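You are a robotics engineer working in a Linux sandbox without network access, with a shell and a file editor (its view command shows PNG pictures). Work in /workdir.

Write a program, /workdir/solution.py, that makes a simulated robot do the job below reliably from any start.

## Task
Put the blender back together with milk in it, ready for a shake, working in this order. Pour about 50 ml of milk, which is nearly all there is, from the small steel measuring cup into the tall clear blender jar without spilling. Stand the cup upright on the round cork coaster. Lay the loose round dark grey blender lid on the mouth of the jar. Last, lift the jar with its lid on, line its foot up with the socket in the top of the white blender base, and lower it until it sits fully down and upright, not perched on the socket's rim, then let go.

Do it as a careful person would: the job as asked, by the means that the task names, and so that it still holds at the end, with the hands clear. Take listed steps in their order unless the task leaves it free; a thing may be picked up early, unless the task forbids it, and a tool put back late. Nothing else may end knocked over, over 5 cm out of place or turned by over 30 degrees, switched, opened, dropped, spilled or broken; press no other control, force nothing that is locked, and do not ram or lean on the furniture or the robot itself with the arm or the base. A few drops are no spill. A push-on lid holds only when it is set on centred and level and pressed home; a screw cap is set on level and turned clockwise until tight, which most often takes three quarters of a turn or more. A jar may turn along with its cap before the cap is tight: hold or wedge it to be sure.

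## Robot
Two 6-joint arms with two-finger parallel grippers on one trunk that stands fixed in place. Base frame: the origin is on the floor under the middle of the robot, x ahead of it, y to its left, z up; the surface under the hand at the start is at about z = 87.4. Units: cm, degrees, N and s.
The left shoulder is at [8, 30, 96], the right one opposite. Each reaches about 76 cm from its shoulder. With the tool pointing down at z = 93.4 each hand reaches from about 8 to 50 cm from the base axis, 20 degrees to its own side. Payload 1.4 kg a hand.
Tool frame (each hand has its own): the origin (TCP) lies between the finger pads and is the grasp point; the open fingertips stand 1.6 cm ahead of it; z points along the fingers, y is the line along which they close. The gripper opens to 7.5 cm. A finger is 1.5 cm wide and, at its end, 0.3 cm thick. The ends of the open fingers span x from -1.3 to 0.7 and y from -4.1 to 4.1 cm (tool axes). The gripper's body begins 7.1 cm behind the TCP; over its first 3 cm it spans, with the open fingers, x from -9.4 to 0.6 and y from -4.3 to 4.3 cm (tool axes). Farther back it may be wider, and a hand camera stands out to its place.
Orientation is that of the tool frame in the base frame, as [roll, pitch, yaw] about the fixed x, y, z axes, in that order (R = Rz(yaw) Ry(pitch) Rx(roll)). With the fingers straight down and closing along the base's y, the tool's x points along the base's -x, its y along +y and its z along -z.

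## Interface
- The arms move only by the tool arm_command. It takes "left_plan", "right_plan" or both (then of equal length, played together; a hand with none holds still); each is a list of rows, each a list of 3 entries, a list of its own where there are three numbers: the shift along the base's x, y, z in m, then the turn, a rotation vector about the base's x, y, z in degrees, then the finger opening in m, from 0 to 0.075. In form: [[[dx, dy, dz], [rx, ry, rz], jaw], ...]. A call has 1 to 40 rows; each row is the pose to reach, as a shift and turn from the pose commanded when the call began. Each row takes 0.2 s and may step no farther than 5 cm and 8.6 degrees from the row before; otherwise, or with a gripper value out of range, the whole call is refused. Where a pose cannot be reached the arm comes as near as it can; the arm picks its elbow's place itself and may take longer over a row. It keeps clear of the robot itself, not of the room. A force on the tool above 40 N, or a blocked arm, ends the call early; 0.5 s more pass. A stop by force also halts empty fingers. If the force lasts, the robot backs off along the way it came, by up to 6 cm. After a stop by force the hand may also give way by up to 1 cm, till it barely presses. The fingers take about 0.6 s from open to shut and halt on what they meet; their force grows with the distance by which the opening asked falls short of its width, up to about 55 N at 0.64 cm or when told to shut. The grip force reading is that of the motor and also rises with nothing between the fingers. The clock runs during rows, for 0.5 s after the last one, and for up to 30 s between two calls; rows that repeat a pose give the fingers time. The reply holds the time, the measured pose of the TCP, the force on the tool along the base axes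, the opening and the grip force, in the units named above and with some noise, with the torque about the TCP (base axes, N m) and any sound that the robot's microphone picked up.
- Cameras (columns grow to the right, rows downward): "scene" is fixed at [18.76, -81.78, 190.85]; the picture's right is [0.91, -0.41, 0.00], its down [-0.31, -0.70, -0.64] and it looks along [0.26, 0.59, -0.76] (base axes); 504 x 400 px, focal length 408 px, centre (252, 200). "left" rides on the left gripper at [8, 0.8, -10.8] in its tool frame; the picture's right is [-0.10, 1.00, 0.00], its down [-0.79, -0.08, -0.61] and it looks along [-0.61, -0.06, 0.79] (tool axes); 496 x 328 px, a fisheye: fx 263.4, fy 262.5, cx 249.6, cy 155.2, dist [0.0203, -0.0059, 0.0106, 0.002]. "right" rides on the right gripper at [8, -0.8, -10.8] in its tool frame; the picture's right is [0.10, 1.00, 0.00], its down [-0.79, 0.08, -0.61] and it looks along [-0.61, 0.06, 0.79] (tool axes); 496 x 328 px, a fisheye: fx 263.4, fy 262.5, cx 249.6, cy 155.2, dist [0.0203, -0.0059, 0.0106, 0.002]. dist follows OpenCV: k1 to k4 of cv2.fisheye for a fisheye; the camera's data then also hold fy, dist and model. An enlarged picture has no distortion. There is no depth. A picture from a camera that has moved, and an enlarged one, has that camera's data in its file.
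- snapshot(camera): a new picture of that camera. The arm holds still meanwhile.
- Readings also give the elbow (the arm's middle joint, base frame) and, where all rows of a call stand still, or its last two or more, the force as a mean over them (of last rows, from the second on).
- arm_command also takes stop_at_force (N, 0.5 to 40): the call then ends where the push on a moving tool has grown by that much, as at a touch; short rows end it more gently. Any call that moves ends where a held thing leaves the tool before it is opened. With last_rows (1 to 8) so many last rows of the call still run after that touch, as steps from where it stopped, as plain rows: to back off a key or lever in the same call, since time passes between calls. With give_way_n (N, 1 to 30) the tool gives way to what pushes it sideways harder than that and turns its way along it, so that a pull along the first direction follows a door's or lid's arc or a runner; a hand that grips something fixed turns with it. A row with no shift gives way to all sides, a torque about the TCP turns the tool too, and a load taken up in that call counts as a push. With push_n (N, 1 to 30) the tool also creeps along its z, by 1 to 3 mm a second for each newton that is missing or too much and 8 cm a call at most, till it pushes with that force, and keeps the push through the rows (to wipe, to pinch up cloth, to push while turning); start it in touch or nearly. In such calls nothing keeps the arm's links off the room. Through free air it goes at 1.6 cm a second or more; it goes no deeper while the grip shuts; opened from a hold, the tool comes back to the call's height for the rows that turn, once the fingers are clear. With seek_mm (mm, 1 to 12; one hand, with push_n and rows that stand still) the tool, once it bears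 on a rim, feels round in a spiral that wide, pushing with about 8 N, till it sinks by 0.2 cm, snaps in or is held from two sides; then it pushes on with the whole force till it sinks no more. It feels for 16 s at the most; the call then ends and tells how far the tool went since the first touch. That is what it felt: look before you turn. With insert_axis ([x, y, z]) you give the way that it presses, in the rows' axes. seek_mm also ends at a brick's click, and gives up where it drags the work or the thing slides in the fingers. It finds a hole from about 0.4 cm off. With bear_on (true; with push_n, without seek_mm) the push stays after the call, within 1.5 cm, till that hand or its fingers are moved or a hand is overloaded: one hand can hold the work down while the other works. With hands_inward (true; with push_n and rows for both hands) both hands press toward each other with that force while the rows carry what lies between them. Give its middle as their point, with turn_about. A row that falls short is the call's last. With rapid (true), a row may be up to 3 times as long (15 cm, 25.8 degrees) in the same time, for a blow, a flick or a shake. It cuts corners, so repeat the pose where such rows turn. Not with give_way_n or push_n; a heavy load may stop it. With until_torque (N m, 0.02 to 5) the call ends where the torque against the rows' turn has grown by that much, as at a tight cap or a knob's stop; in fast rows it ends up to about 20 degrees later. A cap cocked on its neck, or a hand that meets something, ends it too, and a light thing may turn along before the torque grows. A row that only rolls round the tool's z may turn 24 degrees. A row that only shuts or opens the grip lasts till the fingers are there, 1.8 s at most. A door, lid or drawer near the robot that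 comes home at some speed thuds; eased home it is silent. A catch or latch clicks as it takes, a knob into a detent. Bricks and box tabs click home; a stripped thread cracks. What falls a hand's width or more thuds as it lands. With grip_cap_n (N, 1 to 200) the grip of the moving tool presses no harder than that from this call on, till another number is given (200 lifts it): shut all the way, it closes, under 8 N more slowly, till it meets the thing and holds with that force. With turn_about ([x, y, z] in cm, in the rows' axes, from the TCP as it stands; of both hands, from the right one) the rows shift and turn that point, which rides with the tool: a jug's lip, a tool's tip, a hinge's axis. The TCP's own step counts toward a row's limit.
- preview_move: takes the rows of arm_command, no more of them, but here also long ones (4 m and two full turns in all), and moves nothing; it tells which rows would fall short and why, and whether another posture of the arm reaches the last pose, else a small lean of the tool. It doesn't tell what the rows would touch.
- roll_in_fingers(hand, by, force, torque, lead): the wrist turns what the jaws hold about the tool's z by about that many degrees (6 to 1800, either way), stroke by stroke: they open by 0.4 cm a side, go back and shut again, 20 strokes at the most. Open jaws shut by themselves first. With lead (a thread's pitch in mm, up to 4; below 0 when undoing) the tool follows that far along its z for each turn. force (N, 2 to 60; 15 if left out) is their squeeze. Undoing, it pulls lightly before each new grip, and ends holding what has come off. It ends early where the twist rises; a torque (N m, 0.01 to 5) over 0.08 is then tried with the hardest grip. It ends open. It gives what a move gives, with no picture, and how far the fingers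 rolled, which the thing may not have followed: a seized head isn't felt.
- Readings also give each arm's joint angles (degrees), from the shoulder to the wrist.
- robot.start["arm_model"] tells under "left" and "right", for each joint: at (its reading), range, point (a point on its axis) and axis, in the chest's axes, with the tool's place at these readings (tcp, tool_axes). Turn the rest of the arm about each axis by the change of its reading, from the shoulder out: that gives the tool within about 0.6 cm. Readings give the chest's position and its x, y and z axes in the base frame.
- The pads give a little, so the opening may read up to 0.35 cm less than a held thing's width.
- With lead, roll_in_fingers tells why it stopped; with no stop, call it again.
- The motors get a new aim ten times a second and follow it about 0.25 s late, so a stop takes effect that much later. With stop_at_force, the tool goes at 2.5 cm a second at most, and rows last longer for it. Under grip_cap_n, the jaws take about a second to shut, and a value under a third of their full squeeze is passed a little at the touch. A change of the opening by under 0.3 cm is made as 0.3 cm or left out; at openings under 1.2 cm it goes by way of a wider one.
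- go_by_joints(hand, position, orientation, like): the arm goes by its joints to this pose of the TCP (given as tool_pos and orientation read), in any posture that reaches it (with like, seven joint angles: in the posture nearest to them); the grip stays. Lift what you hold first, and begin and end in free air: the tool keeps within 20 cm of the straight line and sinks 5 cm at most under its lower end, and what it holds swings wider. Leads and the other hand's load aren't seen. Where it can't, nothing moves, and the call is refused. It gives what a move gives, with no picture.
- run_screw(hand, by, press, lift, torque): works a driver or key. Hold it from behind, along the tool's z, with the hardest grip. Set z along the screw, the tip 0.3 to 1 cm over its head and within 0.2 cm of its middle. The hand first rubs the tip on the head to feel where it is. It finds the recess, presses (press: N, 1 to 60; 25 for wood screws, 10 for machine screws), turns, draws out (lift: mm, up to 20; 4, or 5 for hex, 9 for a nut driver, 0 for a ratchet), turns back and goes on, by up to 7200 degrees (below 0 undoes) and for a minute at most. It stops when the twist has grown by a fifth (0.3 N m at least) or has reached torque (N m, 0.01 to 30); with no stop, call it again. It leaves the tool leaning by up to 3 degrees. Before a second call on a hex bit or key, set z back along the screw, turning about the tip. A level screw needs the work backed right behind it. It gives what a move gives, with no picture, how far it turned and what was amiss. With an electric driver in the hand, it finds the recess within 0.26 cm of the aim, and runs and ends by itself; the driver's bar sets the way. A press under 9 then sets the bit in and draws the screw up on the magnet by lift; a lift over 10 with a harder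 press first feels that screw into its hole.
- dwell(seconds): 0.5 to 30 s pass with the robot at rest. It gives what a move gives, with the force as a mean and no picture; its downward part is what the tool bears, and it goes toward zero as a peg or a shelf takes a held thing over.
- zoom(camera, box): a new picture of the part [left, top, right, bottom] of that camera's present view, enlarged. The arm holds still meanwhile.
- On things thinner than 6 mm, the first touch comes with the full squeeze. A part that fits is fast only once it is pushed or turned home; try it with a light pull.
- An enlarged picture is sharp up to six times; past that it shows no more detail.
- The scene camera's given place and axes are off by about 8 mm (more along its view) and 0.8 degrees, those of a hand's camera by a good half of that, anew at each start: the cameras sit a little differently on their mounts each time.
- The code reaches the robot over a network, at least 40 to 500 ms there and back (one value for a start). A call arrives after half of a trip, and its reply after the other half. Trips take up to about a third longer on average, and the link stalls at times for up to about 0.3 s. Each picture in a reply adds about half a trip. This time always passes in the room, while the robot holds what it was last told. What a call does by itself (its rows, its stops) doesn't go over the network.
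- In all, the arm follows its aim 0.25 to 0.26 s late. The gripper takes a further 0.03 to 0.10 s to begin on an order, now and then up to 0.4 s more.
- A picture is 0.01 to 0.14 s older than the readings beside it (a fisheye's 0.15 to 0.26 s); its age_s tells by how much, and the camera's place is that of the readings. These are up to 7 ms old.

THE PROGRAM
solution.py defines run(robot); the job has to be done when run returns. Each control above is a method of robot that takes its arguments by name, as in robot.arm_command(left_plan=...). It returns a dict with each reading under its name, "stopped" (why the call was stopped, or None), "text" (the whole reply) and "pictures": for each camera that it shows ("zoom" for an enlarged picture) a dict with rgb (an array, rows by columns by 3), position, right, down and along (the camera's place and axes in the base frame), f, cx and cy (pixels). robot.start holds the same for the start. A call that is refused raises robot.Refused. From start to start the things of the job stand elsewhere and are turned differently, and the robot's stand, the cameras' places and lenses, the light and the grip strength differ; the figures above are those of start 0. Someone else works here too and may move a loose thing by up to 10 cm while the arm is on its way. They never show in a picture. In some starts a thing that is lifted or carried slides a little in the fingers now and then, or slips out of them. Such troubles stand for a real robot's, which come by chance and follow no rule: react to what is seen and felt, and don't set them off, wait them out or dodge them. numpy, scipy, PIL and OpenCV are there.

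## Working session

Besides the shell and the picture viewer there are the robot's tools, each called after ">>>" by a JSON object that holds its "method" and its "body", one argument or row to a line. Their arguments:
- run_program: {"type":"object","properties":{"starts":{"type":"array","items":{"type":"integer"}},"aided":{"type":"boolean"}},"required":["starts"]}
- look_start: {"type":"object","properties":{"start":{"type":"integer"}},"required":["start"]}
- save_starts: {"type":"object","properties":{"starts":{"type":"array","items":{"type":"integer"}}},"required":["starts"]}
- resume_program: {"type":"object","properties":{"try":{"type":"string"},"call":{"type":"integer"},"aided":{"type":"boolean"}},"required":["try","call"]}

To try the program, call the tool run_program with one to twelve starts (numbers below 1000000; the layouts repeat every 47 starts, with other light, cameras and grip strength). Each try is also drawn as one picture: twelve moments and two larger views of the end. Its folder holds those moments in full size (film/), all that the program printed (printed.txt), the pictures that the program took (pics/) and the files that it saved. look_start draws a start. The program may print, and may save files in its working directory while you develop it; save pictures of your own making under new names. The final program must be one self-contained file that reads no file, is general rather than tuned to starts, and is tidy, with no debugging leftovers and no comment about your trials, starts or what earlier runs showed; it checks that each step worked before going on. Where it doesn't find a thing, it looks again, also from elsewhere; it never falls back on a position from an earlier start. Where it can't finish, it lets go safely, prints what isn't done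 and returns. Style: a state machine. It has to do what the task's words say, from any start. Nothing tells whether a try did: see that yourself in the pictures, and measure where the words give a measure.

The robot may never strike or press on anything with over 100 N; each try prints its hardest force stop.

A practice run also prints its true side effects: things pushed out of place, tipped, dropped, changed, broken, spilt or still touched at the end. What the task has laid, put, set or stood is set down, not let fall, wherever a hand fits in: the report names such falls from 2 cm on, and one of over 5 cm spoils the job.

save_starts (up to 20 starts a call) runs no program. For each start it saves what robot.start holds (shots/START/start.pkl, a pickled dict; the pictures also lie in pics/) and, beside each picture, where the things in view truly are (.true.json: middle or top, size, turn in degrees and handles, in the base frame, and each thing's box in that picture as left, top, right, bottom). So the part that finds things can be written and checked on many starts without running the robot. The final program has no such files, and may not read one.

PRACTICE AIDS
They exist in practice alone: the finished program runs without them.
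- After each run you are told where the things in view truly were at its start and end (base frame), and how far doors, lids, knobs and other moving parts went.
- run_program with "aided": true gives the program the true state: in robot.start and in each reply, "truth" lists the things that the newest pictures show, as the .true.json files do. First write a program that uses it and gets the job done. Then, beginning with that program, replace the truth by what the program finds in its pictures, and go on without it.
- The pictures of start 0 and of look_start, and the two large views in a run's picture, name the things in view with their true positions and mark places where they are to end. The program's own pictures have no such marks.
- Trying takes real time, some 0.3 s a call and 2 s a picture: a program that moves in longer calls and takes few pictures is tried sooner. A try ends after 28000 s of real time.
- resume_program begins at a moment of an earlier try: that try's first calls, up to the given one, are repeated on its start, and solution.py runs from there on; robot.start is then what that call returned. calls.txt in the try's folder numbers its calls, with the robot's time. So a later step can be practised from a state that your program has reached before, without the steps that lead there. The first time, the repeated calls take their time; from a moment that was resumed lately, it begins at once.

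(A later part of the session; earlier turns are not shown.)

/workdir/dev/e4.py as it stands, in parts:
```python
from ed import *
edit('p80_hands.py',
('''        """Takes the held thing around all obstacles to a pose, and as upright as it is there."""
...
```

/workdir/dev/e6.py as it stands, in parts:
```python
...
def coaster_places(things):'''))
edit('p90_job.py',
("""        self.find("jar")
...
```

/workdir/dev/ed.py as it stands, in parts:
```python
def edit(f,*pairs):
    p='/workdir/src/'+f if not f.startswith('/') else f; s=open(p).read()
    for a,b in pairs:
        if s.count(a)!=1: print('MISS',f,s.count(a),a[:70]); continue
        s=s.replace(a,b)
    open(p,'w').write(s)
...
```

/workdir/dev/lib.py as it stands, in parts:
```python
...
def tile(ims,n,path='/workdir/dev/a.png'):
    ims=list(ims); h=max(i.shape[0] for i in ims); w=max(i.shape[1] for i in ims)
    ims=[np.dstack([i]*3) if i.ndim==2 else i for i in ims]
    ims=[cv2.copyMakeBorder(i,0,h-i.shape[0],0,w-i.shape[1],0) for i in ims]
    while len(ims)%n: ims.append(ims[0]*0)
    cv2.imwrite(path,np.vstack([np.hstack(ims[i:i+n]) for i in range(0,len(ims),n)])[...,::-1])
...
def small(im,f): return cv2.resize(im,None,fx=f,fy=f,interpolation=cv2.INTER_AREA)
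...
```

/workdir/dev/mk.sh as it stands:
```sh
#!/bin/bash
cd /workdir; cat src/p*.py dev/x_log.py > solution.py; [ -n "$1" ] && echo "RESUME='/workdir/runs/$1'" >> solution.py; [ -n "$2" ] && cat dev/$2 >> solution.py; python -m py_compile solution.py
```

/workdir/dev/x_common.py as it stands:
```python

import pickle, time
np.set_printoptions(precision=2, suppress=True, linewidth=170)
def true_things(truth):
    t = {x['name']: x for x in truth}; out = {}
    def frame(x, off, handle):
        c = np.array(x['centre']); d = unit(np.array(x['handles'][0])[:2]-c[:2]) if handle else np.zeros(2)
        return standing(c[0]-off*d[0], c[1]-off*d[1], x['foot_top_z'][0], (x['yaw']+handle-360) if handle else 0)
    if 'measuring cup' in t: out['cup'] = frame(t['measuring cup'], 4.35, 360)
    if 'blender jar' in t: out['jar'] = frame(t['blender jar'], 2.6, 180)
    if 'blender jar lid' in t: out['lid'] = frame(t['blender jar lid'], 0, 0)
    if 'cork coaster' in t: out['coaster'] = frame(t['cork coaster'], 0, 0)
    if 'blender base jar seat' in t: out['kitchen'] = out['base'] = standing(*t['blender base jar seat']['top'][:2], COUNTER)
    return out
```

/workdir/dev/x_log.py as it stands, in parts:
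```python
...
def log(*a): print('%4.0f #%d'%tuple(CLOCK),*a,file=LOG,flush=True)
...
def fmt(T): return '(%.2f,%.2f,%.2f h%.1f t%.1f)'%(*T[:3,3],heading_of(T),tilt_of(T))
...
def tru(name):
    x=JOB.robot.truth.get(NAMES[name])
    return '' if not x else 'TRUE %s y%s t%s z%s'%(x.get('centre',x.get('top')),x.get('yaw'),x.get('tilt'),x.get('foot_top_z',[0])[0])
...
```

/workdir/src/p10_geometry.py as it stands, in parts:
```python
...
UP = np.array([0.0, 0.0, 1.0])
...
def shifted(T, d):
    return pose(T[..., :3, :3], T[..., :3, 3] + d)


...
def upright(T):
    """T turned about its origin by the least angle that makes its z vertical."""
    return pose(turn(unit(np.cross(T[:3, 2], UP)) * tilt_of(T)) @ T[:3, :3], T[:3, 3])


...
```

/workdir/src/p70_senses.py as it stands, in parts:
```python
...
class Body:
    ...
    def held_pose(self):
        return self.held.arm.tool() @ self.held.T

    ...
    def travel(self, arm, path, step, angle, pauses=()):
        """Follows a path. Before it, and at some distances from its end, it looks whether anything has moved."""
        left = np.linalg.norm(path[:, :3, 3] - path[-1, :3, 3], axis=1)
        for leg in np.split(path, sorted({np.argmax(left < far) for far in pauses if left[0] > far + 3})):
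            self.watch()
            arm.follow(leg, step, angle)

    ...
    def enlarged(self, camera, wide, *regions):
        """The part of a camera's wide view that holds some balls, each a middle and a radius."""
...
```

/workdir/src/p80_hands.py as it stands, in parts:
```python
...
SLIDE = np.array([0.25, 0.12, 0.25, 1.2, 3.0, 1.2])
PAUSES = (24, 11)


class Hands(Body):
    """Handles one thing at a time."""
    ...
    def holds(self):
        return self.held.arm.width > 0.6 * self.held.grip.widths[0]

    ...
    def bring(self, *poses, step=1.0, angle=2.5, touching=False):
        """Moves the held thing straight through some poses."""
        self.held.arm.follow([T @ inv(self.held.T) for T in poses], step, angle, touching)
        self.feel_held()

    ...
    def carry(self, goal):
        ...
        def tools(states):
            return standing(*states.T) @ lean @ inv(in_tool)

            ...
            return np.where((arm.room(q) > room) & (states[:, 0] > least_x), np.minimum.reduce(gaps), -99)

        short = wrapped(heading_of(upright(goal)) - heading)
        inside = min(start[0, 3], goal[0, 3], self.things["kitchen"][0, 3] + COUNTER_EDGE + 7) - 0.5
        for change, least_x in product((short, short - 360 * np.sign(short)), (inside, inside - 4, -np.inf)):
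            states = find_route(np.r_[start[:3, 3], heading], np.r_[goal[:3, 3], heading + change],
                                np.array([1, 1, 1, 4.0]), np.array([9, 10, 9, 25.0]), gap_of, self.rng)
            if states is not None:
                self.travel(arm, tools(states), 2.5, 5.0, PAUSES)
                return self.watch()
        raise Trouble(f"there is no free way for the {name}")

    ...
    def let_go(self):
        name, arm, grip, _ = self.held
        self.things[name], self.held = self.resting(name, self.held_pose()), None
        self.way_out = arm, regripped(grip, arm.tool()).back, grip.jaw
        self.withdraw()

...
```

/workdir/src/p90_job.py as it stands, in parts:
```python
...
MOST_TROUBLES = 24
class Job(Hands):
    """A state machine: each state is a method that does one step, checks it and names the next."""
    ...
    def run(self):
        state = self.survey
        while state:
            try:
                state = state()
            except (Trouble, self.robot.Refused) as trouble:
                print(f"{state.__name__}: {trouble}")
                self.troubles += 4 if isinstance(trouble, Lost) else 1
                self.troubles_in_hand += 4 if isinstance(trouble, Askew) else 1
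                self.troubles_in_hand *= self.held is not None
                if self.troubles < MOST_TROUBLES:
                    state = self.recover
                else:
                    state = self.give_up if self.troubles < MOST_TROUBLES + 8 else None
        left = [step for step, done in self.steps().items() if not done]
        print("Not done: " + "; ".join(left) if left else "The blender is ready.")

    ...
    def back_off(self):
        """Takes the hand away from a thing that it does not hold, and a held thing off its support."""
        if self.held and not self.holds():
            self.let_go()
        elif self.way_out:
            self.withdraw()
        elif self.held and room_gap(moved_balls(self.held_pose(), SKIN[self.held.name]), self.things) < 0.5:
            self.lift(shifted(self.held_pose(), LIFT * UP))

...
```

```bash
cd /workdir/dev; cat > e8.py <<'E'
from ed import *
edit('p80_hands.py',
("""PAUSES = (24, 11)
""","""PAUSES = (24, 11)
# Centimetres a row at which a thing is carried; the open cup goes slowly.
PACE = {"cup": 0.8, "lid": 1.5, "jar": 2.0, "closed jar": 2.0}
"""),
("self.travel(arm, tools(states), 2.5, 5.0, PAUSES)","self.travel(arm, tools(states), PACE[name], 2.5 * PACE[name], PAUSES)"))
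E
python e8.py; cat > x_t.py <<'E'
def rec(self):
    for i in range(2):
        self.enlarged("scene", self.scene, (np.array([47,-15,96]), 12)); log('shot',fmt(self.held_pose()) if self.held else '',[a.width for a in self.arms],self.robot.force,tru('cup')); self.robot.dwell(seconds=0.5)
Job.recover=rec
E
sh mk.sh 056_start493/state135.pkl x_t.py
```

```text
(no output)
```

>>> {"method": "resume_program", "body": {
  "try": "056_start493",
  "call": 135,
  "aided": true
}}

```text
start 493: the program ran to its end; ended at 212 s after 9 calls; force stops 0; side effects: spilled 12 ml or g; measuring cup was dropped, not set down; something was spilt; picture: runs/058_start493/film.png
truly, at the start (base frame, cm): measuring cup middle [46.8, -14.3, 94.0], turned 131.0 degrees; blender jar middle [49.3, 5.0, 102.4], turned -168.0 degrees; cork coaster middle [51.3, 23.9, 91.6], turned 42.0 degrees; blender jar lid middle [50.0, -40.0, 93.5], turned -180.0 degrees; blender base jar seat top [76.5, -16.5, 104.9], turned -80.0 degrees; knotted salt sachet middle [47.5, 48.5, 95.5], turned 180.0 degrees; blender base dial middle [66.7, -18.2, 98.4], turned to 0.0 degrees (shut 0.0, open 140.0); kettle switch middle [69.4, -31.0, 95.2], turned to 0.0 degrees (shut 0.0, open 14.0); pot cupboard right door middle [39.9, 37.1, 48.7], turned to 0.0 degrees (shut 0.0, open 100.0); broccoli floret middle [68.3, 15.1, 101.3], turned -31.0 degrees; broccoli floret middle [68.2, 18.7, 105.2], turned -104.0 degrees; breakfast top drawer middle [57.8, -1.7, 70.4], slid to 0.0 (shut 0.0, open 40.0); crumpled freezer bag middle [57.0, 64.0, 93.1], turned 180.0 degrees; broccoli floret middle [71.4, 13.5, 96.0], turned -87.0 degrees; broccoli floret middle [70.0, 10.7, 98.8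], turned 165.0 degrees
truly, at the end (base frame, cm): measuring cup middle [43.7, -8.6, 94.0], turned 105.0 degrees; blender jar middle [49.3, 5.0, 102.4], turned -168.0 degrees; cork coaster middle [51.3, 23.9, 91.6], turned 42.0 degrees; blender jar lid middle [50.0, -40.0, 93.5], turned -180.0 degrees; blender base jar seat top [76.5, -16.5, 104.9], turned -80.0 degrees; blender base dial middle [66.7, -18.2, 98.4], turned to 0.0 degrees (shut 0.0, open 140.0); aluminium dutch pot middle [-7.3, -66.5, 97.7], turned -155.0 degrees; aluminium dutch pot lid middle [-7.3, -66.5, 104.8], turned -155.0 degrees; broccoli floret middle [71.1, 7.1, 102.2], turned 12.0 degrees; broccoli floret middle [74.1, 4.4, 103.7], turned 105.0 degrees; kettle switch middle [69.4, -31.0, 95.2], turned to 0.0 degrees (shut 0.0, open 14.0); blender base middle [76.5, -16.5, 99.6], turned -80.0 degrees; broccoli floret middle [71.2, 11.6, 103.2], turned -129.0 degrees; broccoli floret middle [73.0, 7.2, 98.1], turned -123.0 degrees; broccoli floret middle [68.3, 15.1, 101.3], turned -31.0 degrees; broccoli floret middle [68.2, 18.7, 105.2], turned -104.0 degrees
truly, parts that move: blender base dial turns from 0 (shut) to 140 (open) degrees: 0 at the start, 0 to 0 on the way, 0 at the end; kettle switch turns from 0 (shut) to 14 (open) degrees: 0 at the start, 0 to 0 on the way, 0 at the end; pot cupboard right door turns from 0 (shut) to 100 (open) degrees: 0 at the start, 0 to 0 on the way, 0 at the end; breakfast top drawer slides from 0 (shut) to 400 (open) mm: 0 at the start, 0 to 0 on the way, 0 at the end
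pour: stopped in row 15 (left hand): the held thing left the tool; the commanded pose is now the measured one
Not done: pour the milk; stand the cup on the coaster; lay the lid on the jar; seat the jar in the base
```

```bash
cd /workdir/runs; cut -c1-200 058_start493/log.txt | head -12; ls 058_start493/pics | grep png | tail -5 | tr '\n' ' '
```

```text
 201 #136 == pour real 1 cpu 0 pics 0
 201 #139 held cup (49.77,-17.83,94.24 h130.4 t0.2) d [-0.02  0.04  0.04] [ 0.4 -0.1  0.2] [0.65 0.18] w 1.76 F 54.8 TRUE [46.8, -14.3, 96.4] y131.0 t2 z93.6 L0
 210 #140 STOPPED arm_command stopped in row 15 (left hand): the held thing left the tool; the commanded pose is now the measured one
 210 #140 PRINT pour: stopped in row 15 (left hand): the held thing left the tool; the commanded pose is now the measured one
 210 #141 shot (48.85,-17.01,102.82 h134.1 t1.4) [0.0, 7.5] {'left': 42.1, 'right': 0.1} TRUE [43.7, -8.6, 94.0] y105.0 t0 z91.4
 211 #143 shot (48.85,-17.01,102.82 h134.1 t1.4) [0.0, 7.5] {'left': 41.9, 'right': 0.1} TRUE [43.7, -8.6, 94.0] y105.0 t0 z91.4
 212 #144 PRINT Not done: pour the milk; stand the cup on the coaster; lay the lid on the jar; seat the jar in the base
162_zoom.png 163_zoom.png 164_left.png 166_zoom.png 169_zoom.png 
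```

```bash
cd /workdir/dev; cat > x_t.py <<'E'
def shot(self):
    v=self.enlarged("scene", self.scene, (np.array([47,-15,99]), 13)); cv2.imwrite('shot%03d.png'%CLOCK[1],v.rgb[...,::-1]); log('shot',fmt(self.held_pose()) if self.held else '',[a.width for a in self.arms],self.robot.force,tru('cup'))
def rec(self): shot(self)
Job.recover=rec
def pour(self):
    for i in range(12):
        self.bring(shifted(upright(self.held_pose()),0.9*UP),step=0.5); shot(self)
Job.pour=pour
E
sh mk.sh 056_start493/state135.pkl x_t.py
```

```text
(no output)
```

>>> {"method": "resume_program", "body": {
  "try": "056_start493",
  "call": 135,
  "aided": true
}}

```text
start 493: the program ran to its end; ended at 209 s after 12 calls; force stops 0; side effects: spilled 3 ml or g; measuring cup was dropped, not set down; something was spilt; picture: runs/059_start493/film.png
truly, at the start (base frame, cm): measuring cup middle [46.8, -14.3, 94.0], turned 131.0 degrees; blender jar middle [49.3, 5.0, 102.4], turned -168.0 degrees; cork coaster middle [51.3, 23.9, 91.6], turned 42.0 degrees; blender jar lid middle [50.0, -40.0, 93.5], turned -180.0 degrees; blender base jar seat top [76.5, -16.5, 104.9], turned -80.0 degrees; knotted salt sachet middle [47.5, 48.5, 95.5], turned 180.0 degrees; blender base dial middle [66.7, -18.2, 98.4], turned to 0.0 degrees (shut 0.0, open 140.0); kettle switch middle [69.4, -31.0, 95.2], turned to 0.0 degrees (shut 0.0, open 14.0); pot cupboard right door middle [39.9, 37.1, 48.7], turned to 0.0 degrees (shut 0.0, open 100.0); broccoli floret middle [68.3, 15.1, 101.3], turned -31.0 degrees; broccoli floret middle [68.2, 18.7, 105.2], turned -104.0 degrees; breakfast top drawer middle [57.8, -1.7, 70.4], slid to 0.0 (shut 0.0, open 40.0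); crumpled freezer bag middle [57.0, 64.0, 93.1], turned 180.0 degrees; broccoli floret middle [71.4, 13.5, 96.0], turned -87.0 degrees; broccoli floret middle [70.0, 10.7, 98.8], turned 165.0 degrees
truly, at the end (base frame, cm): measuring cup middle [41.6, -9.5, 94.0], turned 126.0 degrees; blender jar middle [49.3, 5.0, 102.4], turned -168.0 degrees; cork coaster middle [51.3, 23.9, 91.6], turned 42.0 degrees; blender jar lid middle [50.0, -40.0, 93.5], turned -180.0 degrees; blender base jar seat top [76.5, -16.5, 104.9], turned -80.0 degrees; blender base dial middle [66.7, -18.2, 98.4], turned to 0.0 degrees (shut 0.0, open 140.0); aluminium dutch pot middle [-7.3, -66.5, 97.7], turned -155.0 degrees; aluminium dutch pot lid middle [-7.3, -66.5, 104.8], turned -155.0 degrees; kettle switch middle [69.4, -31.0, 95.2], turned to 0.0 degrees (shut 0.0, open 14.0); broccoli floret middle [71.1, 7.1, 102.2], turned 12.0 degrees; blender base middle [76.5, -16.5, 99.6], turned -80.0 degrees; broccoli floret middle [74.1, 4.4, 103.7], turned 105.0 degrees; broccoli floret middle [73.0, 7.2, 98.1], turned -123.0 degrees; broccoli floret middle [71.2, 11.6, 103.2], turned -129.0 degrees; broccoli floret middle [68.3, 15.1, 101.3], turned -31.0 degrees; breakfast top drawer middle [57.8, -1.7, 70.4], slid to 0.0 (shut 0.0, open 40.0)
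truly, parts that move: blender base dial turns from 0 (shut) to 140 (open) degrees: 0 at the start, 0 to 0 on the way, 0 at the end; kettle switch turns from 0 (shut) to 14 (open) degrees: 0 at the start, 0 to 0 on the way, 0 at the end; pot cupboard right door turns from 0 (shut) to 100 (open) degrees: 0 at the start, 0 to 0 on the way, 0 at the end; breakfast top drawer slides from 0 (shut) to 400 (open) mm: 0 at the start, 0 to 0 on the way, 0 at the end
pour: stopped in row 1 (left hand): the held thing left the tool; the commanded pose is now the measured one
Not done: pour the milk; stand the cup on the coaster; lay the lid on the jar; seat the jar in the base
```

```bash
cd /workdir/runs; cut -c1-200 059_start493/log.txt | head -20; cd ../dev; python -c "
from lib import *
tile([small(cv2.imread(f)[...,::-1],.8) for f in sorted(glob.glob('../runs/059_start493/shot*.png'))][-8:],4)"
```

```text
 202 #137 shot (49.72,-17.79,94.81 h130.0 t0.2) [1.76, 7.5] {'left': 54.8, 'right': 0.1} TRUE [46.8, -14.3, 97.1] y130.0 t2 z94.3
 203 #139 shot (49.84,-17.67,95.73 h130.3 t0.2) [1.76, 7.5] {'left': 55.3, 'right': 0.1} TRUE [46.8, -14.3, 98.0] y130.0 t2 z95.1
 204 #141 shot (49.76,-17.71,96.47 h130.3 t0.3) [1.76, 7.5] {'left': 54.8, 'right': 0.0} TRUE [46.8, -14.2, 98.8] y131.0 t2 z95.9
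 206 #143 shot (49.91,-17.74,97.56 h130.3 t0.3) [1.76, 7.5] {'left': 55.5, 'right': 0.1} TRUE [46.7, -14.4, 99.8] y130.0 t2 z96.9
 208 #145 shot (49.91,-17.92,98.98 h130.2 t0.9) [0.88, 7.5] {'left': 0.1, 'right': 0.0} TRUE [42.0, -9.2, 94.1] y129.0 t9 z90.2
 209 #146 STOPPED arm_command stopped in row 1 (left hand): the held thing left the tool; the commanded pose is now the measured one
 209 #146 PRINT pour: stopped in row 1 (left hand): the held thing left the tool; the commanded pose is now the measured one
 209 #147 shot (49.88,-17.86,98.89 h130.2 t0.7) [0.0, 7.5] {'left': 42.3, 'right': 0.0} TRUE [41.6, -9.5, 94.0] y126.0 t0 z91.4
 209 #147 PRINT Not done: pour the milk; stand the cup on the coaster; lay the lid on the jar; seat the jar in the base
```

```bash
cd /workdir/dev; cat > e9.py <<'E'
from ed import *
edit('p80_hands.py',
("""# Centimetres a row at which a thing is carried; the open cup goes slowly.
PACE = {"cup": 0.8, "lid": 1.5, "jar": 2.0, "closed jar": 2.0}
""","""# Centimetres a row at which a thing is carried.
PACE = {"cup": 1.5, "lid": 2.0, "jar": 2.5, "closed jar": 2.5}
"""),
("PACE[name], 2.5 * PACE[name], PAUSES)","PACE[name], 2 * PACE[name], PAUSES)"))
edit('p90_job.py',
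("""        state = self.survey
        while state:""","""        state, last_tries = self.survey, 3
        while state:"""),
("4 if isinstance(trouble, Lost) else 1","8 if isinstance(trouble, Lost) else 1"),
("""                    state = self.give_up if self.troubles < MOST_TROUBLES + 8 else None
""","""                    state, last_tries = self.give_up if last_tries else None, last_tries - 1
"""),
("""        if self.held and not self.holds():
            self.let_go()
""","""        if self.held and not self.holds():
            if not self.pours:
                self.milk = None
            self.let_go()
"""))
E
python e9.py; cd ../runs; grep -h " milk \|== pour" 056_start489/log.txt 056_start492/log.txt | cut -c1-100; awk '/== pour/{p=1} /== stand_cup/{p=0} p && /held cup/' 056_start489/log.txt | cut -c1-170; echo; awk '/== lay_lid/{p=1} p{print; n++} n>13{exit}' 056_start483/log.txt | cut -c1-190; echo; awk '/== take_jar/{p=1} p{print; n++} n>34{exit}' 056_start485/log.txt | cut -c1-190
```

```text
 194 #94 milk 66.4 [67.0, 66.6] L11
 305 #166 == pour real 504 cpu 79 pics 93
 405 #226 milk 37.6 [-1.0, 37.6] L36
 454 #255 == pour real 830 cpu 107 pics 143
 556 #316 milk 10.9 [-1.0, 10.9] L54
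 205 #100 milk 65.1 [64.4, 66.4] L11
 296 #155 == pour real 525 cpu 78 pics 90
 415 #220 milk 4.5 [-1.0, -1.0] L36
 305 #169 held cup (45.30,-22.91,94.51 h120.5 t0.6) d [ 0.1  -0.16 -0.01] [ 0.1  0.1 -0. ] [0.03 0.32] w 1.75 F 59.8 TRUE [41.9, -19.6, 96.7] y120.0 t1 z94.0 L22
 312 #173 held cup (45.34,-16.95,102.62 h125.2 t1.8) d [ 0.07 -0.03 -0.07] [0.4 0.1 0.2] [0.02 0.33] w 1.75 F 59.3 TRUE [41.6, -14.2, 105.2] y124.0 t2 z102.2 L23
 319 #177 held cup (46.72,-5.62,115.51 h131.1 t1.3) d [-0.19  0.23 -0.09] [ 0.9  0.1 -0.3] [0.03 0.3 ] w 1.75 F 59.1 TRUE [42.9, -3.5, 118.2] y130.0 t1 z115.5 L24
 325 #181 held cup (54.94,5.39,115.50 h148.6 t0.3) d [-0.12 -0.22  0.1 ] [-1.2 -0.  -0.8] [0.36 0.25] w 1.75 F 58.6 TRUE [50.7, 6.6, 118.3] y149.0 t0 z115.7 L25
 332 #185 held cup (56.05,7.77,116.88 h149.6 t38.9) d [-0.29  0.    0.19] [-1.3 -0.4 -0.3] [0.63 0.3 ] w 1.75 F 59.3 TRUE [51.2, 7.4, 118.7] y149.0 t40 z114.1 L26
 341 #188 held cup (56.26,7.87,118.98 h150.9 t69.5) d [0.06 0.07 0.06] [-0.2 -0.3  0.4] [0.6  0.31] w 1.75 F 59.1 TRUE [51.0, 6.7, 119.6] y150.0 t71 z115.0 L27
 454 #258 held cup (45.38,18.72,94.11 h120.8 t0.4) d [-0.01  0.03  0.02] [-0.4  0.3  0.1] [0.65 0.32] w 1.75 F 58.8 TRUE [42.8, 21.5, 96.9] y121.0 t2 z94.1 L41
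 460 #262 held cup (45.56,17.92,96.75 h121.3 t0.7) d [-0.03  0.04 -0.03] [0.2 0.2 0.2] [0.63 0.34] w 1.75 F 58.9 TRUE [43.0, 20.7, 99.5] y121.0 t2 z96.8 L42
 467 #266 held cup (47.37,13.14,114.69 h125.6 t1.1) d [0.12 0.05 0.12] [-0.3 -0.7  0.1] [0.5  0.29] w 1.75 F 58.9 TRUE [44.4, 15.7, 117.4] y126.0 t1 z114.7 L43
 473 #270 held cup (55.30,5.57,115.41 h150.5 t1.1) d [-0.02 -0.1  -0.06] [-0.7  0.7  0.2] [0.36 0.27] w 1.75 F 58.8 TRUE [51.1, 6.6, 118.1] y150.0 t1 z115.4 L44
 481 #274 held cup (56.07,7.68,116.75 h149.7 t37.9) d [-0.22 -0.16  0.07] [-2.2  0.2 -0.5] [0.59 0.31] w 1.75 F 59.4 TRUE [51.3, 7.3, 118.7] y150.0 t40 z114.0 L45
 491 #277 held cup (56.24,7.74,118.74 h150.6 t74.5) d [0.03 0.14 0.15] [ 1.5 -0.9  0.4] [0.44 0.36] w 1.75 F 59.5 TRUE [51.1, 6.5, 119.2] y151.0 t75 z114.7 L46

 483 #317 == lay_lid real 1008 cpu 129 pics 165
 483 #320 held lid (49.73,-39.50,94.07 h-0.6 t0.3) d [ 0.03  0.13 -0.04] [ 0.3  0.2 -0.6] [0.34 0.25] w 3.84 F 56.1 TRUE [50.1, -39.9, 96.1] y-180.0 t1 z93.7 L48
 491 #324 held lid (47.52,-31.27,106.91 h32.3 t2.4) d [ 0.42  0.01 -0.57] [ 0.4 -2.5  1.1] [0.3  0.28] w 3.84 F 56.1 TRUE [47.6, -31.9, 109.6] y-148.0 t2 z107.3 L49
 498 #328 held lid (44.58,-20.01,115.55 h54.5 t1.7) d [ 0.13 -0.06 -0.05] [-0.5 -0.2 -0.4] [0.24 0.27] w 3.84 F 56.0 TRUE [44.6, -20.7, 118.4] y-126.0 t1 z116.1 L50
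 504 #332 held lid (43.70,-8.01,114.77 h57.3 t2.9) d [-0.01  0.21 -0.03] [0.7 0.4 0.2] [0.27 0.27] w 3.84 F 55.8 TRUE [43.6, -8.8, 117.7] y-123.0 t2 z115.3 L51
 510 #335 refine jar True (43.63,-8.34,91.40 h101.3 t0.0) d [0.13 0.02 0.  ] [0.48] TRUE [43.3, -6.1, 102.4] y-76.0 t0 z91.4 L52
 510 #337 held lid (43.54,-8.15,115.26 h56.6 t0.7) d [ 0.02  0.23 -0.03] [ 0.5  0.1 -0.3] [0.28 0.28] w 3.84 F 56.0 TRUE [43.5, -8.9, 118.2] y-123.0 t1 z115.9 L53
 517 #341 held lid (43.99,-8.20,115.20 h56.2 t6.6) d [-0.21 -0.18  0.01] [ 0.1  0.6 -0.6] [0.29 0.28] w 3.84 F 56.2 TRUE [43.9, -9.0, 117.9] y-123.0 t6 z114.8 L54
 534 #349 lowered [-0.1  -0.06 -0.21]
 539 #353 refine jar True (43.68,-8.51,91.40 h101.8 t0.0) d [ 0.04 -0.17  0.  ] [0.5] TRUE [43.4, -6.2, 102.4] y-78.0 t0 z91.4 L55
 539 #355 see_askew lid True (43.50,-8.54,112.89 h-0.0 t2.4) d [-0.03 -0.14  0.09] [0.36 0.26] TRUE [43.8, -9.0, 115.2] y-123.0 t3 z112.7 L56
 539 #355 PRINT lay_lid: the lid does not lie flat on the jar
 539 #355 == recover real 1197 cpu 149 pics 185
 544 #357 == take_lid real 1205 cpu 149 pics 186

 493 #357 == take_jar real 1151 cpu 159 pics 201
 493 #358 refine closed jar True (43.56,-7.89,91.40 h-75.3 t0.0) d [-0.08 -0.08  0.  ] [0.51] TRUE [44.6, -11.1, 102.4] y105.0 t0 z91.4 L63
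 493 #359 refine base True (76.03,-15.46,91.40 h0.0 t0.0) d [0. 0. 0.] [0.65] TRUE [76.5, -16.5, 104.9] y-80.0 tNone z0 L64
 493 #359 plan closed jar 1.4 right b-87/l97/z14 None
 510 #371 closed 1.5 F 58.2
 513 #376 held closed jar (42.81,-8.40,92.96 h-74.8 t2.0) d [-0.52 -0.26 -0.  ] [-0.3  0.6  0.6] [0.63 0.21] w 1.5 F 58.5 TRUE [44.4, -11.2, 103.9] y105.0 t2 z92.5 L65
 520 #379 == seat_jar real 1209 cpu 167 pics 209
 520 #382 held closed jar (43.82,-7.85,93.54 h-76.0 t0.0) d [ 0.11 -0.02 -0.04] [-0.  -0.1 -0.6] [0.61 0.19] w 1.5 F 58.6 TRUE [45.0, -11.0, 104.5] y104.0 t0 z93.4 L66
 528 #386 held closed jar (46.54,-8.75,96.26 h-76.5 t0.4) d [-0.07  0.03  0.03] [-0.1 -0.1  0.5] [0.59 0.23] w 1.5 F 57.8 TRUE [47.6, -11.8, 107.2] y103.0 t1 z96.1 L67
 536 #392 held closed jar (56.16,-11.96,105.02 h-80.1 t0.7) d [0. 0. 0.] [0. 0. 0.] [-0.02  0.02] w 1.61 F 58.1 TRUE [58.5, -15.6, 114.1] y82.0 t20 z100.2 L68
 544 #398 held closed jar (72.92,-16.04,111.10 h-119.7 t1.0) d [0. 0. 0.] [0. 0. 0.] [-0.05 -0.  ] w 1.61 F 58.2 TRUE [70.9, -19.4, 120.0] y47.0 t35 z104.7 L69
 544 #401 held closed jar (72.92,-16.04,111.10 h-119.7 t1.0) d [0. 0. 0.] [0. 0. 0.] [-0.05  0.01] w 1.61 F 58.2 TRUE [70.9, -19.3, 120.0] y47.0 t35 z104.7 L70
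 560 #405 helper True [ 0.27 -0.24 -0.37] eye [ 40.   6. 113.] base (76.03,-15.46,91.40 h0.0 t0.0) [0.38 0.2 ] L71
 560 #408 held closed jar (72.92,-16.04,111.10 h-119.7 t1.0) d [0. 0. 0.] [0. 0. 0.] [-0.05  0.04] w 1.61 F 57.9 TRUE [70.9, -19.3, 120.1] y46.0 t35 z104.8 L72
 570 #416 held closed jar (77.25,-15.17,111.12 h-119.6 t9.5) d [0. 0. 0.] [0. 0. 0.] [-0.04 -0.03] w 1.57 F 58.4 TRUE [74.2, -19.2, 119.5] y40.0 t31 z104.9 L73
 580 #424 held closed jar (76.88,-15.15,110.38 h-119.5 t7.6) d [0. 0. 0.] [0. 0. 0.] [-0.03  0.03] w 1.57 F 58.0 TRUE [74.5, -19.3, 119.3] y39.0 t31 z104.8 L74
 601 #442 held closed jar (77.17,-14.86,109.18 h-119.6 t8.2) d [0. 0. 0.] [0. 0. 0.] [-0.02  0.04] w 1.57 F 58.3 TRUE [75.1, -19.0, 118.7] y41.0 t26 z105.2 L75
 608 #447 held closed jar (74.93,-13.49,108.80 h-128.0 t18.7) d [-1.62  1.15 -0.59] [10.2 20.7 -7.1] [0.11 0.21] w 1.57 F 58.1 TRUE [74.9, -18.6, 118.8] y43.0 t24 z105.4 L76
 608 #447 PRINT seat_jar: the closed jar has slid in the fingers
 608 #447 == recover real 1431 cpu 213 pics 242
 616 #451 == free_hand real 1444 cpu 213 pics 243
 616 #454 held closed jar (73.32,-12.71,107.73 h-128.0 t25.1) d [-0.92  1.15 -0.95] [2.3 3.3 0.3] [0.31 0.09] w 1.57 F 58.2 TRUE [75.0, -18.7, 118.8] y43.0 t25 z104.9 L77
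 628 #458 held closed jar (73.41,-12.77,107.68 h-127.9 t24.8) d [ 0.09 -0.06 -0.05] [-0.2 -0.2  0.1] [0.29 0.11] w 1.57 F 57.8 TRUE [75.0, -18.7, 118.8] y43.0 t25 z104.9 L78
 638 #462 held closed jar (66.80,-15.22,106.64 h-125.0 t7.2) d [ 8.12 -3.35  1.34] [ -8.3 -24.7  -6.4] [0.53 0.11] w 1.61 F 57.9 TRUE [63.4, -18.5, 118.1] y45.0 t7 z105.8 L79
 638 #462 PRINT free_hand: the closed jar has slid in the fingers
 638 #462 == recover real 1491 cpu 229 pics 252
 647 #466 == free_hand real 1500 cpu 229 pics 253
 647 #469 held closed jar (62.85,-17.71,100.15 h-124.7 t10.3) d [-0.47  0.03 -0.09] [-0.4  1.3  1.3] [0.49 0.09] w 1.57 F 58.2 TRUE [62.6, -19.5, 112.1] y45.0 t11 z99.3 L80
 658 #476 held closed jar (54.79,-19.25,91.81 h-85.9 t6.8) d [-0.03 -0.92  0.49] [ -2.    1.5 -10.3] [0.72 0.2 ] w 1.57 F 57.9 TRUE [56.6, -22.2, 103.0] y93.0 t7 z90.9 L81
 658 #476 PRINT free_hand: the closed jar has slid in the fingers
 658 #476 == recover real 1525 cpu 240 pics 259
 666 #480 == free_hand real 1532 cpu 240 pics 260
 666 #483 held closed jar (54.01,-19.42,92.31 h-86.2 t9.4) d [ 0.03 -0.15 -0.01] [-0.2 -0.2 -0.5] [0.69 0.2 ] w 1.57 F 57.5 TRUE [56.3, -22.2, 103.3] y93.0 t10 z90.9 L82
 675 #489 held closed jar (48.51,-22.46,94.56 h-115.9 t6.4) d [-3.48  0.26 -0.81] [-0.1  8.5  3.9] [0.59 0.19] w 1.57 F 57.6 TRUE [49.1, -25.3, 105.6] y64.0 t6 z93.4 L83
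 675 #489 PRINT free_hand: the closed jar has slid in the fingers
```

```bash
cd /workdir; ls; ls dev | head -80; wc -l src/*.py; cat dev/mk.sh; cat dev/x_log.py
```

```text
__pycache__
dev
pics
runs
shots
solution.py
src
start0
a.png
a1.py
a2.py
a3.py
a4.py
a5.py
b.png
b1.pkl
b1.py
b2.py
b3.py
c.txt
c1.py
c2.py
c3.py
cal0.py
cams.pkl
dims.py
e.py
e1.py
e2.py
e3.py
e4.py
e5.py
e6.py
e7.py
e8.py
e9.py
ed.py
h1.py
kin.py
l.txt
lib.py
m.png
m1.py
m2.py
mk.sh
mont.py
mot.py
mv.py
o1.txt
o2.txt
p1.py
p1a.txt
p1b.txt
p2.py
p2a.txt
p2b.txt
p3.py
r1.py
r2.py
r3.py
r4.py
r5.py
reg.pkl
show.py
sl.py
src_038
src_039
src_043
src_049
src_051
src_054
st.py
st2.py
summ.py
t0.py
t1.py
t2.py
t3.py
t4.py
t5.py
tally.py
v1.pkl
v1.py
v2.py
v3.py
v4.py
v7.pkl
vis0.py
  128 src/p10_geometry.py
   91 src/p20_arm.py
  124 src/p30_room.py
   77 src/p40_routes.py
  170 src/p45_body.py
  137 src/p50_camera.py
   32 src/p55_calibration.py
  223 src/p60_outlines.py
  209 src/p65_plans.py
  271 src/p70_senses.py
  240 src/p80_hands.py
  294 src/p90_job.py
 1996 total
#!/bin/bash
cd /workdir; cat src/p*.py dev/x_log.py > solution.py; [ -n "$1" ] && echo "RESUME='/workdir/runs/$1'" >> solution.py; [ -n "$2" ] && cat dev/$2 >> solution.py; python -m py_compile solution.py

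import pickle, time, os
np.set_printoptions(precision=2, suppress=True, linewidth=170)
LOG=open('log.txt','w'); DUMP=[]; CLOCK=[0,0]; T0=time.time(); PICS=[0]
def log(*a): print('%4.0f #%d'%tuple(CLOCK),*a,file=LOG,flush=True)
_print=print
def print(*a,**k):
    _print(*a,**k)
    if 'file' not in k: log('PRINT',*a)
def fmt(T): return '(%.2f,%.2f,%.2f h%.1f t%.1f)'%(*T[:3,3],heading_of(T),tilt_of(T))
class Spy:
    def __init__(s, robot): s.r=robot; s.start=robot.start; s.Refused=robot.Refused; s.truth={x['name']:x for x in robot.start.get('truth',[])}
    def __getattr__(s, k):
        def f(**kw):
            r=getattr(s.r,k)(**kw); CLOCK[1]+=1; PICS[0]+=k in('zoom','snapshot')
            if 'time_s' in r: CLOCK[0]=r['time_s']; s.force={h:r.get(h+'_grip_force') for h in SIDE}
            if r.get('stopped'): log('STOPPED',k,r['stopped'])
            for line in r.get('text','').split('\n'):
                if 'sound' in line.lower() or 'hear' in line.lower(): log('SOUND',line[:200])
            for x in r.get('truth',[]): s.truth[x['name']]=x
            return r
        return f
NAMES={'jar':'blender jar','closed jar':'blender jar','cup':'measuring cup','lid':'blender jar lid','coaster':'cork coaster','base':'blender base jar seat'}
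def tru(name):
    x=JOB.robot.truth.get(NAMES[name])
    return '' if not x else 'TRUE %s y%s t%s z%s'%(x.get('centre',x.get('top')),x.get('yaw'),x.get('tilt'),x.get('foot_top_z',[0])[0])
def dump(kind,name,looks,T):
    views=[dict({k:v for k,v in l.view.__dict__.items() if k!='grey'},free=np.packbits(l.free>0)) for l in looks]
    pickle.dump(dict(kind=kind,name=name,views=views,T=T,truth=dict(JOB.robot.truth),things=dict(JOB.things),tool=[a.tool() for a in JOB.arms]),open('look%03d.pkl'%len(DUMP),'wb')); DUMP.append(kind); return 'L%d'%(len(DUMP)-1)
def each(looks,o,T): return np.array([score([l],o,T) for l in looks])
def wrap(cls,name,before=None,after=None):
    f=getattr(cls,name)
    def g(self,*a,**k):
        if before: before(self,*a,**k)
        r=f(self,*a,**k)
        if after: after(self,r,*a,**k)
        return r
    g.__name__=name; setattr(cls,name,g)
_fit=fit_standing
def fit_standing(looks,name,T,reach):
    F,sure=_fit(looks,name,T,reach)
    if reach!=0.5: log('fit',name,fmt(F),'d',(F-T)[:2,3],'sure %.2f'%sure,*[each(looks,o,F) for o in OUTLINES[name] if o is not None],tru(name),dump('fit',name,looks,F))
    return F,sure
_looks=Body.looks
def looks_(self,*a,**k):
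    self.last_looks=_looks(self,*a,**k); return self.last_looks
Body.looks=looks_
def b_held(self,*a): self.before=self.held_pose()
def a_held(self,r,*a):
    T=self.held_pose(); n=self.held.name; L=self.last_looks
    log('held',n,fmt(T),'d',(T-self.before)[:3,3],turn_between(self.before,T).round(1),each(L,whole(n),T),'w',self.held.arm.width,'F',self.robot.force[self.held.arm.hand],tru(n),dump('held',n,L,T))
wrap(Hands,'see_held',b_held,a_held)
def b_ref(self,n,**k): self.before=self.things[n]
for _k in('refine','see_askew'): wrap(Body,_k,b_ref,lambda s,r,n,_k=_k,**k: log(_k,n,bool(r),fmt(s.things[n]),'d',(s.things[n]-s.before)[:3,3],each(s.last_looks,OUTLINES[n][0],s.things[n]),tru(n),dump(_k,n,s.last_looks,s.things[n])))
_missing=missing
def missing(looks,n,T):
    r=_missing(looks,n,T)
    if r: log('missing?',n,matched(looks,OUTLINES[n][0],T[None],0.06)[:,0],tru(n),dump('missing',n,looks,T))
    return r
def gname(name,g):
    if 'jar' in name: return 'b%.0f/l%.0f/z%.0f'%(wrapped(bearing(g.T[:3,2])-180),np.degrees(np.arccos(-g.T[2,2])),g.T[2,3])
    return ('rim' if g.cost>=2 else 'hdl')+'%.0f'%np.degrees(np.arccos(-g.T[2,2]))
wrap(Hands,'plan',None,lambda s,m,n,*a: log('plan',n,'%.1f'%m.cost,m.arm.hand,gname(n,m.grip),None if m.place is None else fmt(m.place)))
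wrap(Hands,'lower',None,lambda s,r,T: log('lowered',(s.held_pose()-T)[:3,3]))
wrap(Arm,'set_jaw',None,lambda s,r,j,*a: j or log('closed',s.width,'F',s.robot.force[s.hand]))
def b_sock(s,a): s.before_errors=a.errors.copy()
wrap(Job,'post_at_socket',b_sock,lambda s,r,a: log('helper',bool(r),(a.errors-s.before_errors)[6:9],'eye',a.camera()[:3,3].round(),'base',fmt(s.things['base']),each(s.last_looks,whole('base'),s.things['base']),dump('base','base',s.last_looks,s.things['base'])))
wrap(Job,'calibrate',None,lambda s,r: [log('cal',a.hand,len(s.sightings[a.hand]),a.errors.round(1)) for a in s.arms])
wrap(Job,'measure_milk',None,lambda s,r: log('milk %.1f'%r,[round(float(milk_seen([l],s.things['cup']) or -1),1) for l in s.last_looks],dump('milk','cup',s.last_looks,s.things['cup'])))
def save_job(self,name):
    d={k:v for k,v in self.__dict__.items() if k not in('survey','robot','arms','counter','sightings','held','way_out','failed_grips','last_looks','scene')}
    d['_arms']=[{k:v for k,v in a.__dict__.items() if k!='robot'} for a in self.arms]; d['_views']=[self.scene.__dict__]
    h=self.held; d['_held']=h and (h.name,self.arms.index(h.arm),tuple(h.grip),h.T); d['_state']=name; d['_clock']=list(CLOCK)
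    pickle.dump(d,open('state%d.pkl'%CLOCK[1],'wb'))
def enter(name):
    def f(self):
        if self.calibrated and name not in('recover','give_up'): self.arms[0].by_rows([self.arms[0].aim]); save_job(self,name)
        log('==',name,'real %.0f cpu %.0f pics %d'%(time.time()-T0,time.process_time(),PICS[0]))
    return f
for n in 'survey calibrate take_cup pour stand_cup check_milk place_jar take_lid lay_lid take_jar seat_jar inspect recover free_hand give_up'.split(): wrap(Job,n,enter(n))
RESUME=None
def run(robot):
    global JOB
    spy=Spy(robot)
    if not RESUME: JOB=Job(spy); return JOB.run()
    d=pickle.load(open(RESUME,'rb')); JOB=Job(spy) if 0 else Job.__new__(Job); JOB.robot=spy
    def made(cls,x): o=cls.__new__(cls); o.__dict__.update(x); return o
    JOB.arms=[made(Arm,dict(a,robot=spy)) for a in d.pop('_arms')]; JOB.scene=made(View,d.pop('_views')[0])
    h=d.pop('_held'); JOB.held=h and Held(h[0],JOB.arms[h[1]],Grip(*h[2]) if isinstance(h[2],tuple) else GRIPS[h[0]][h[2]],h[3]); JOB.way_out=None; JOB.failed_grips=[]
    state=d.pop('_state'); CLOCK[:]=d.pop('_clock'); JOB.__dict__.update(d); JOB.survey=getattr(JOB,state); JOB.run()
```

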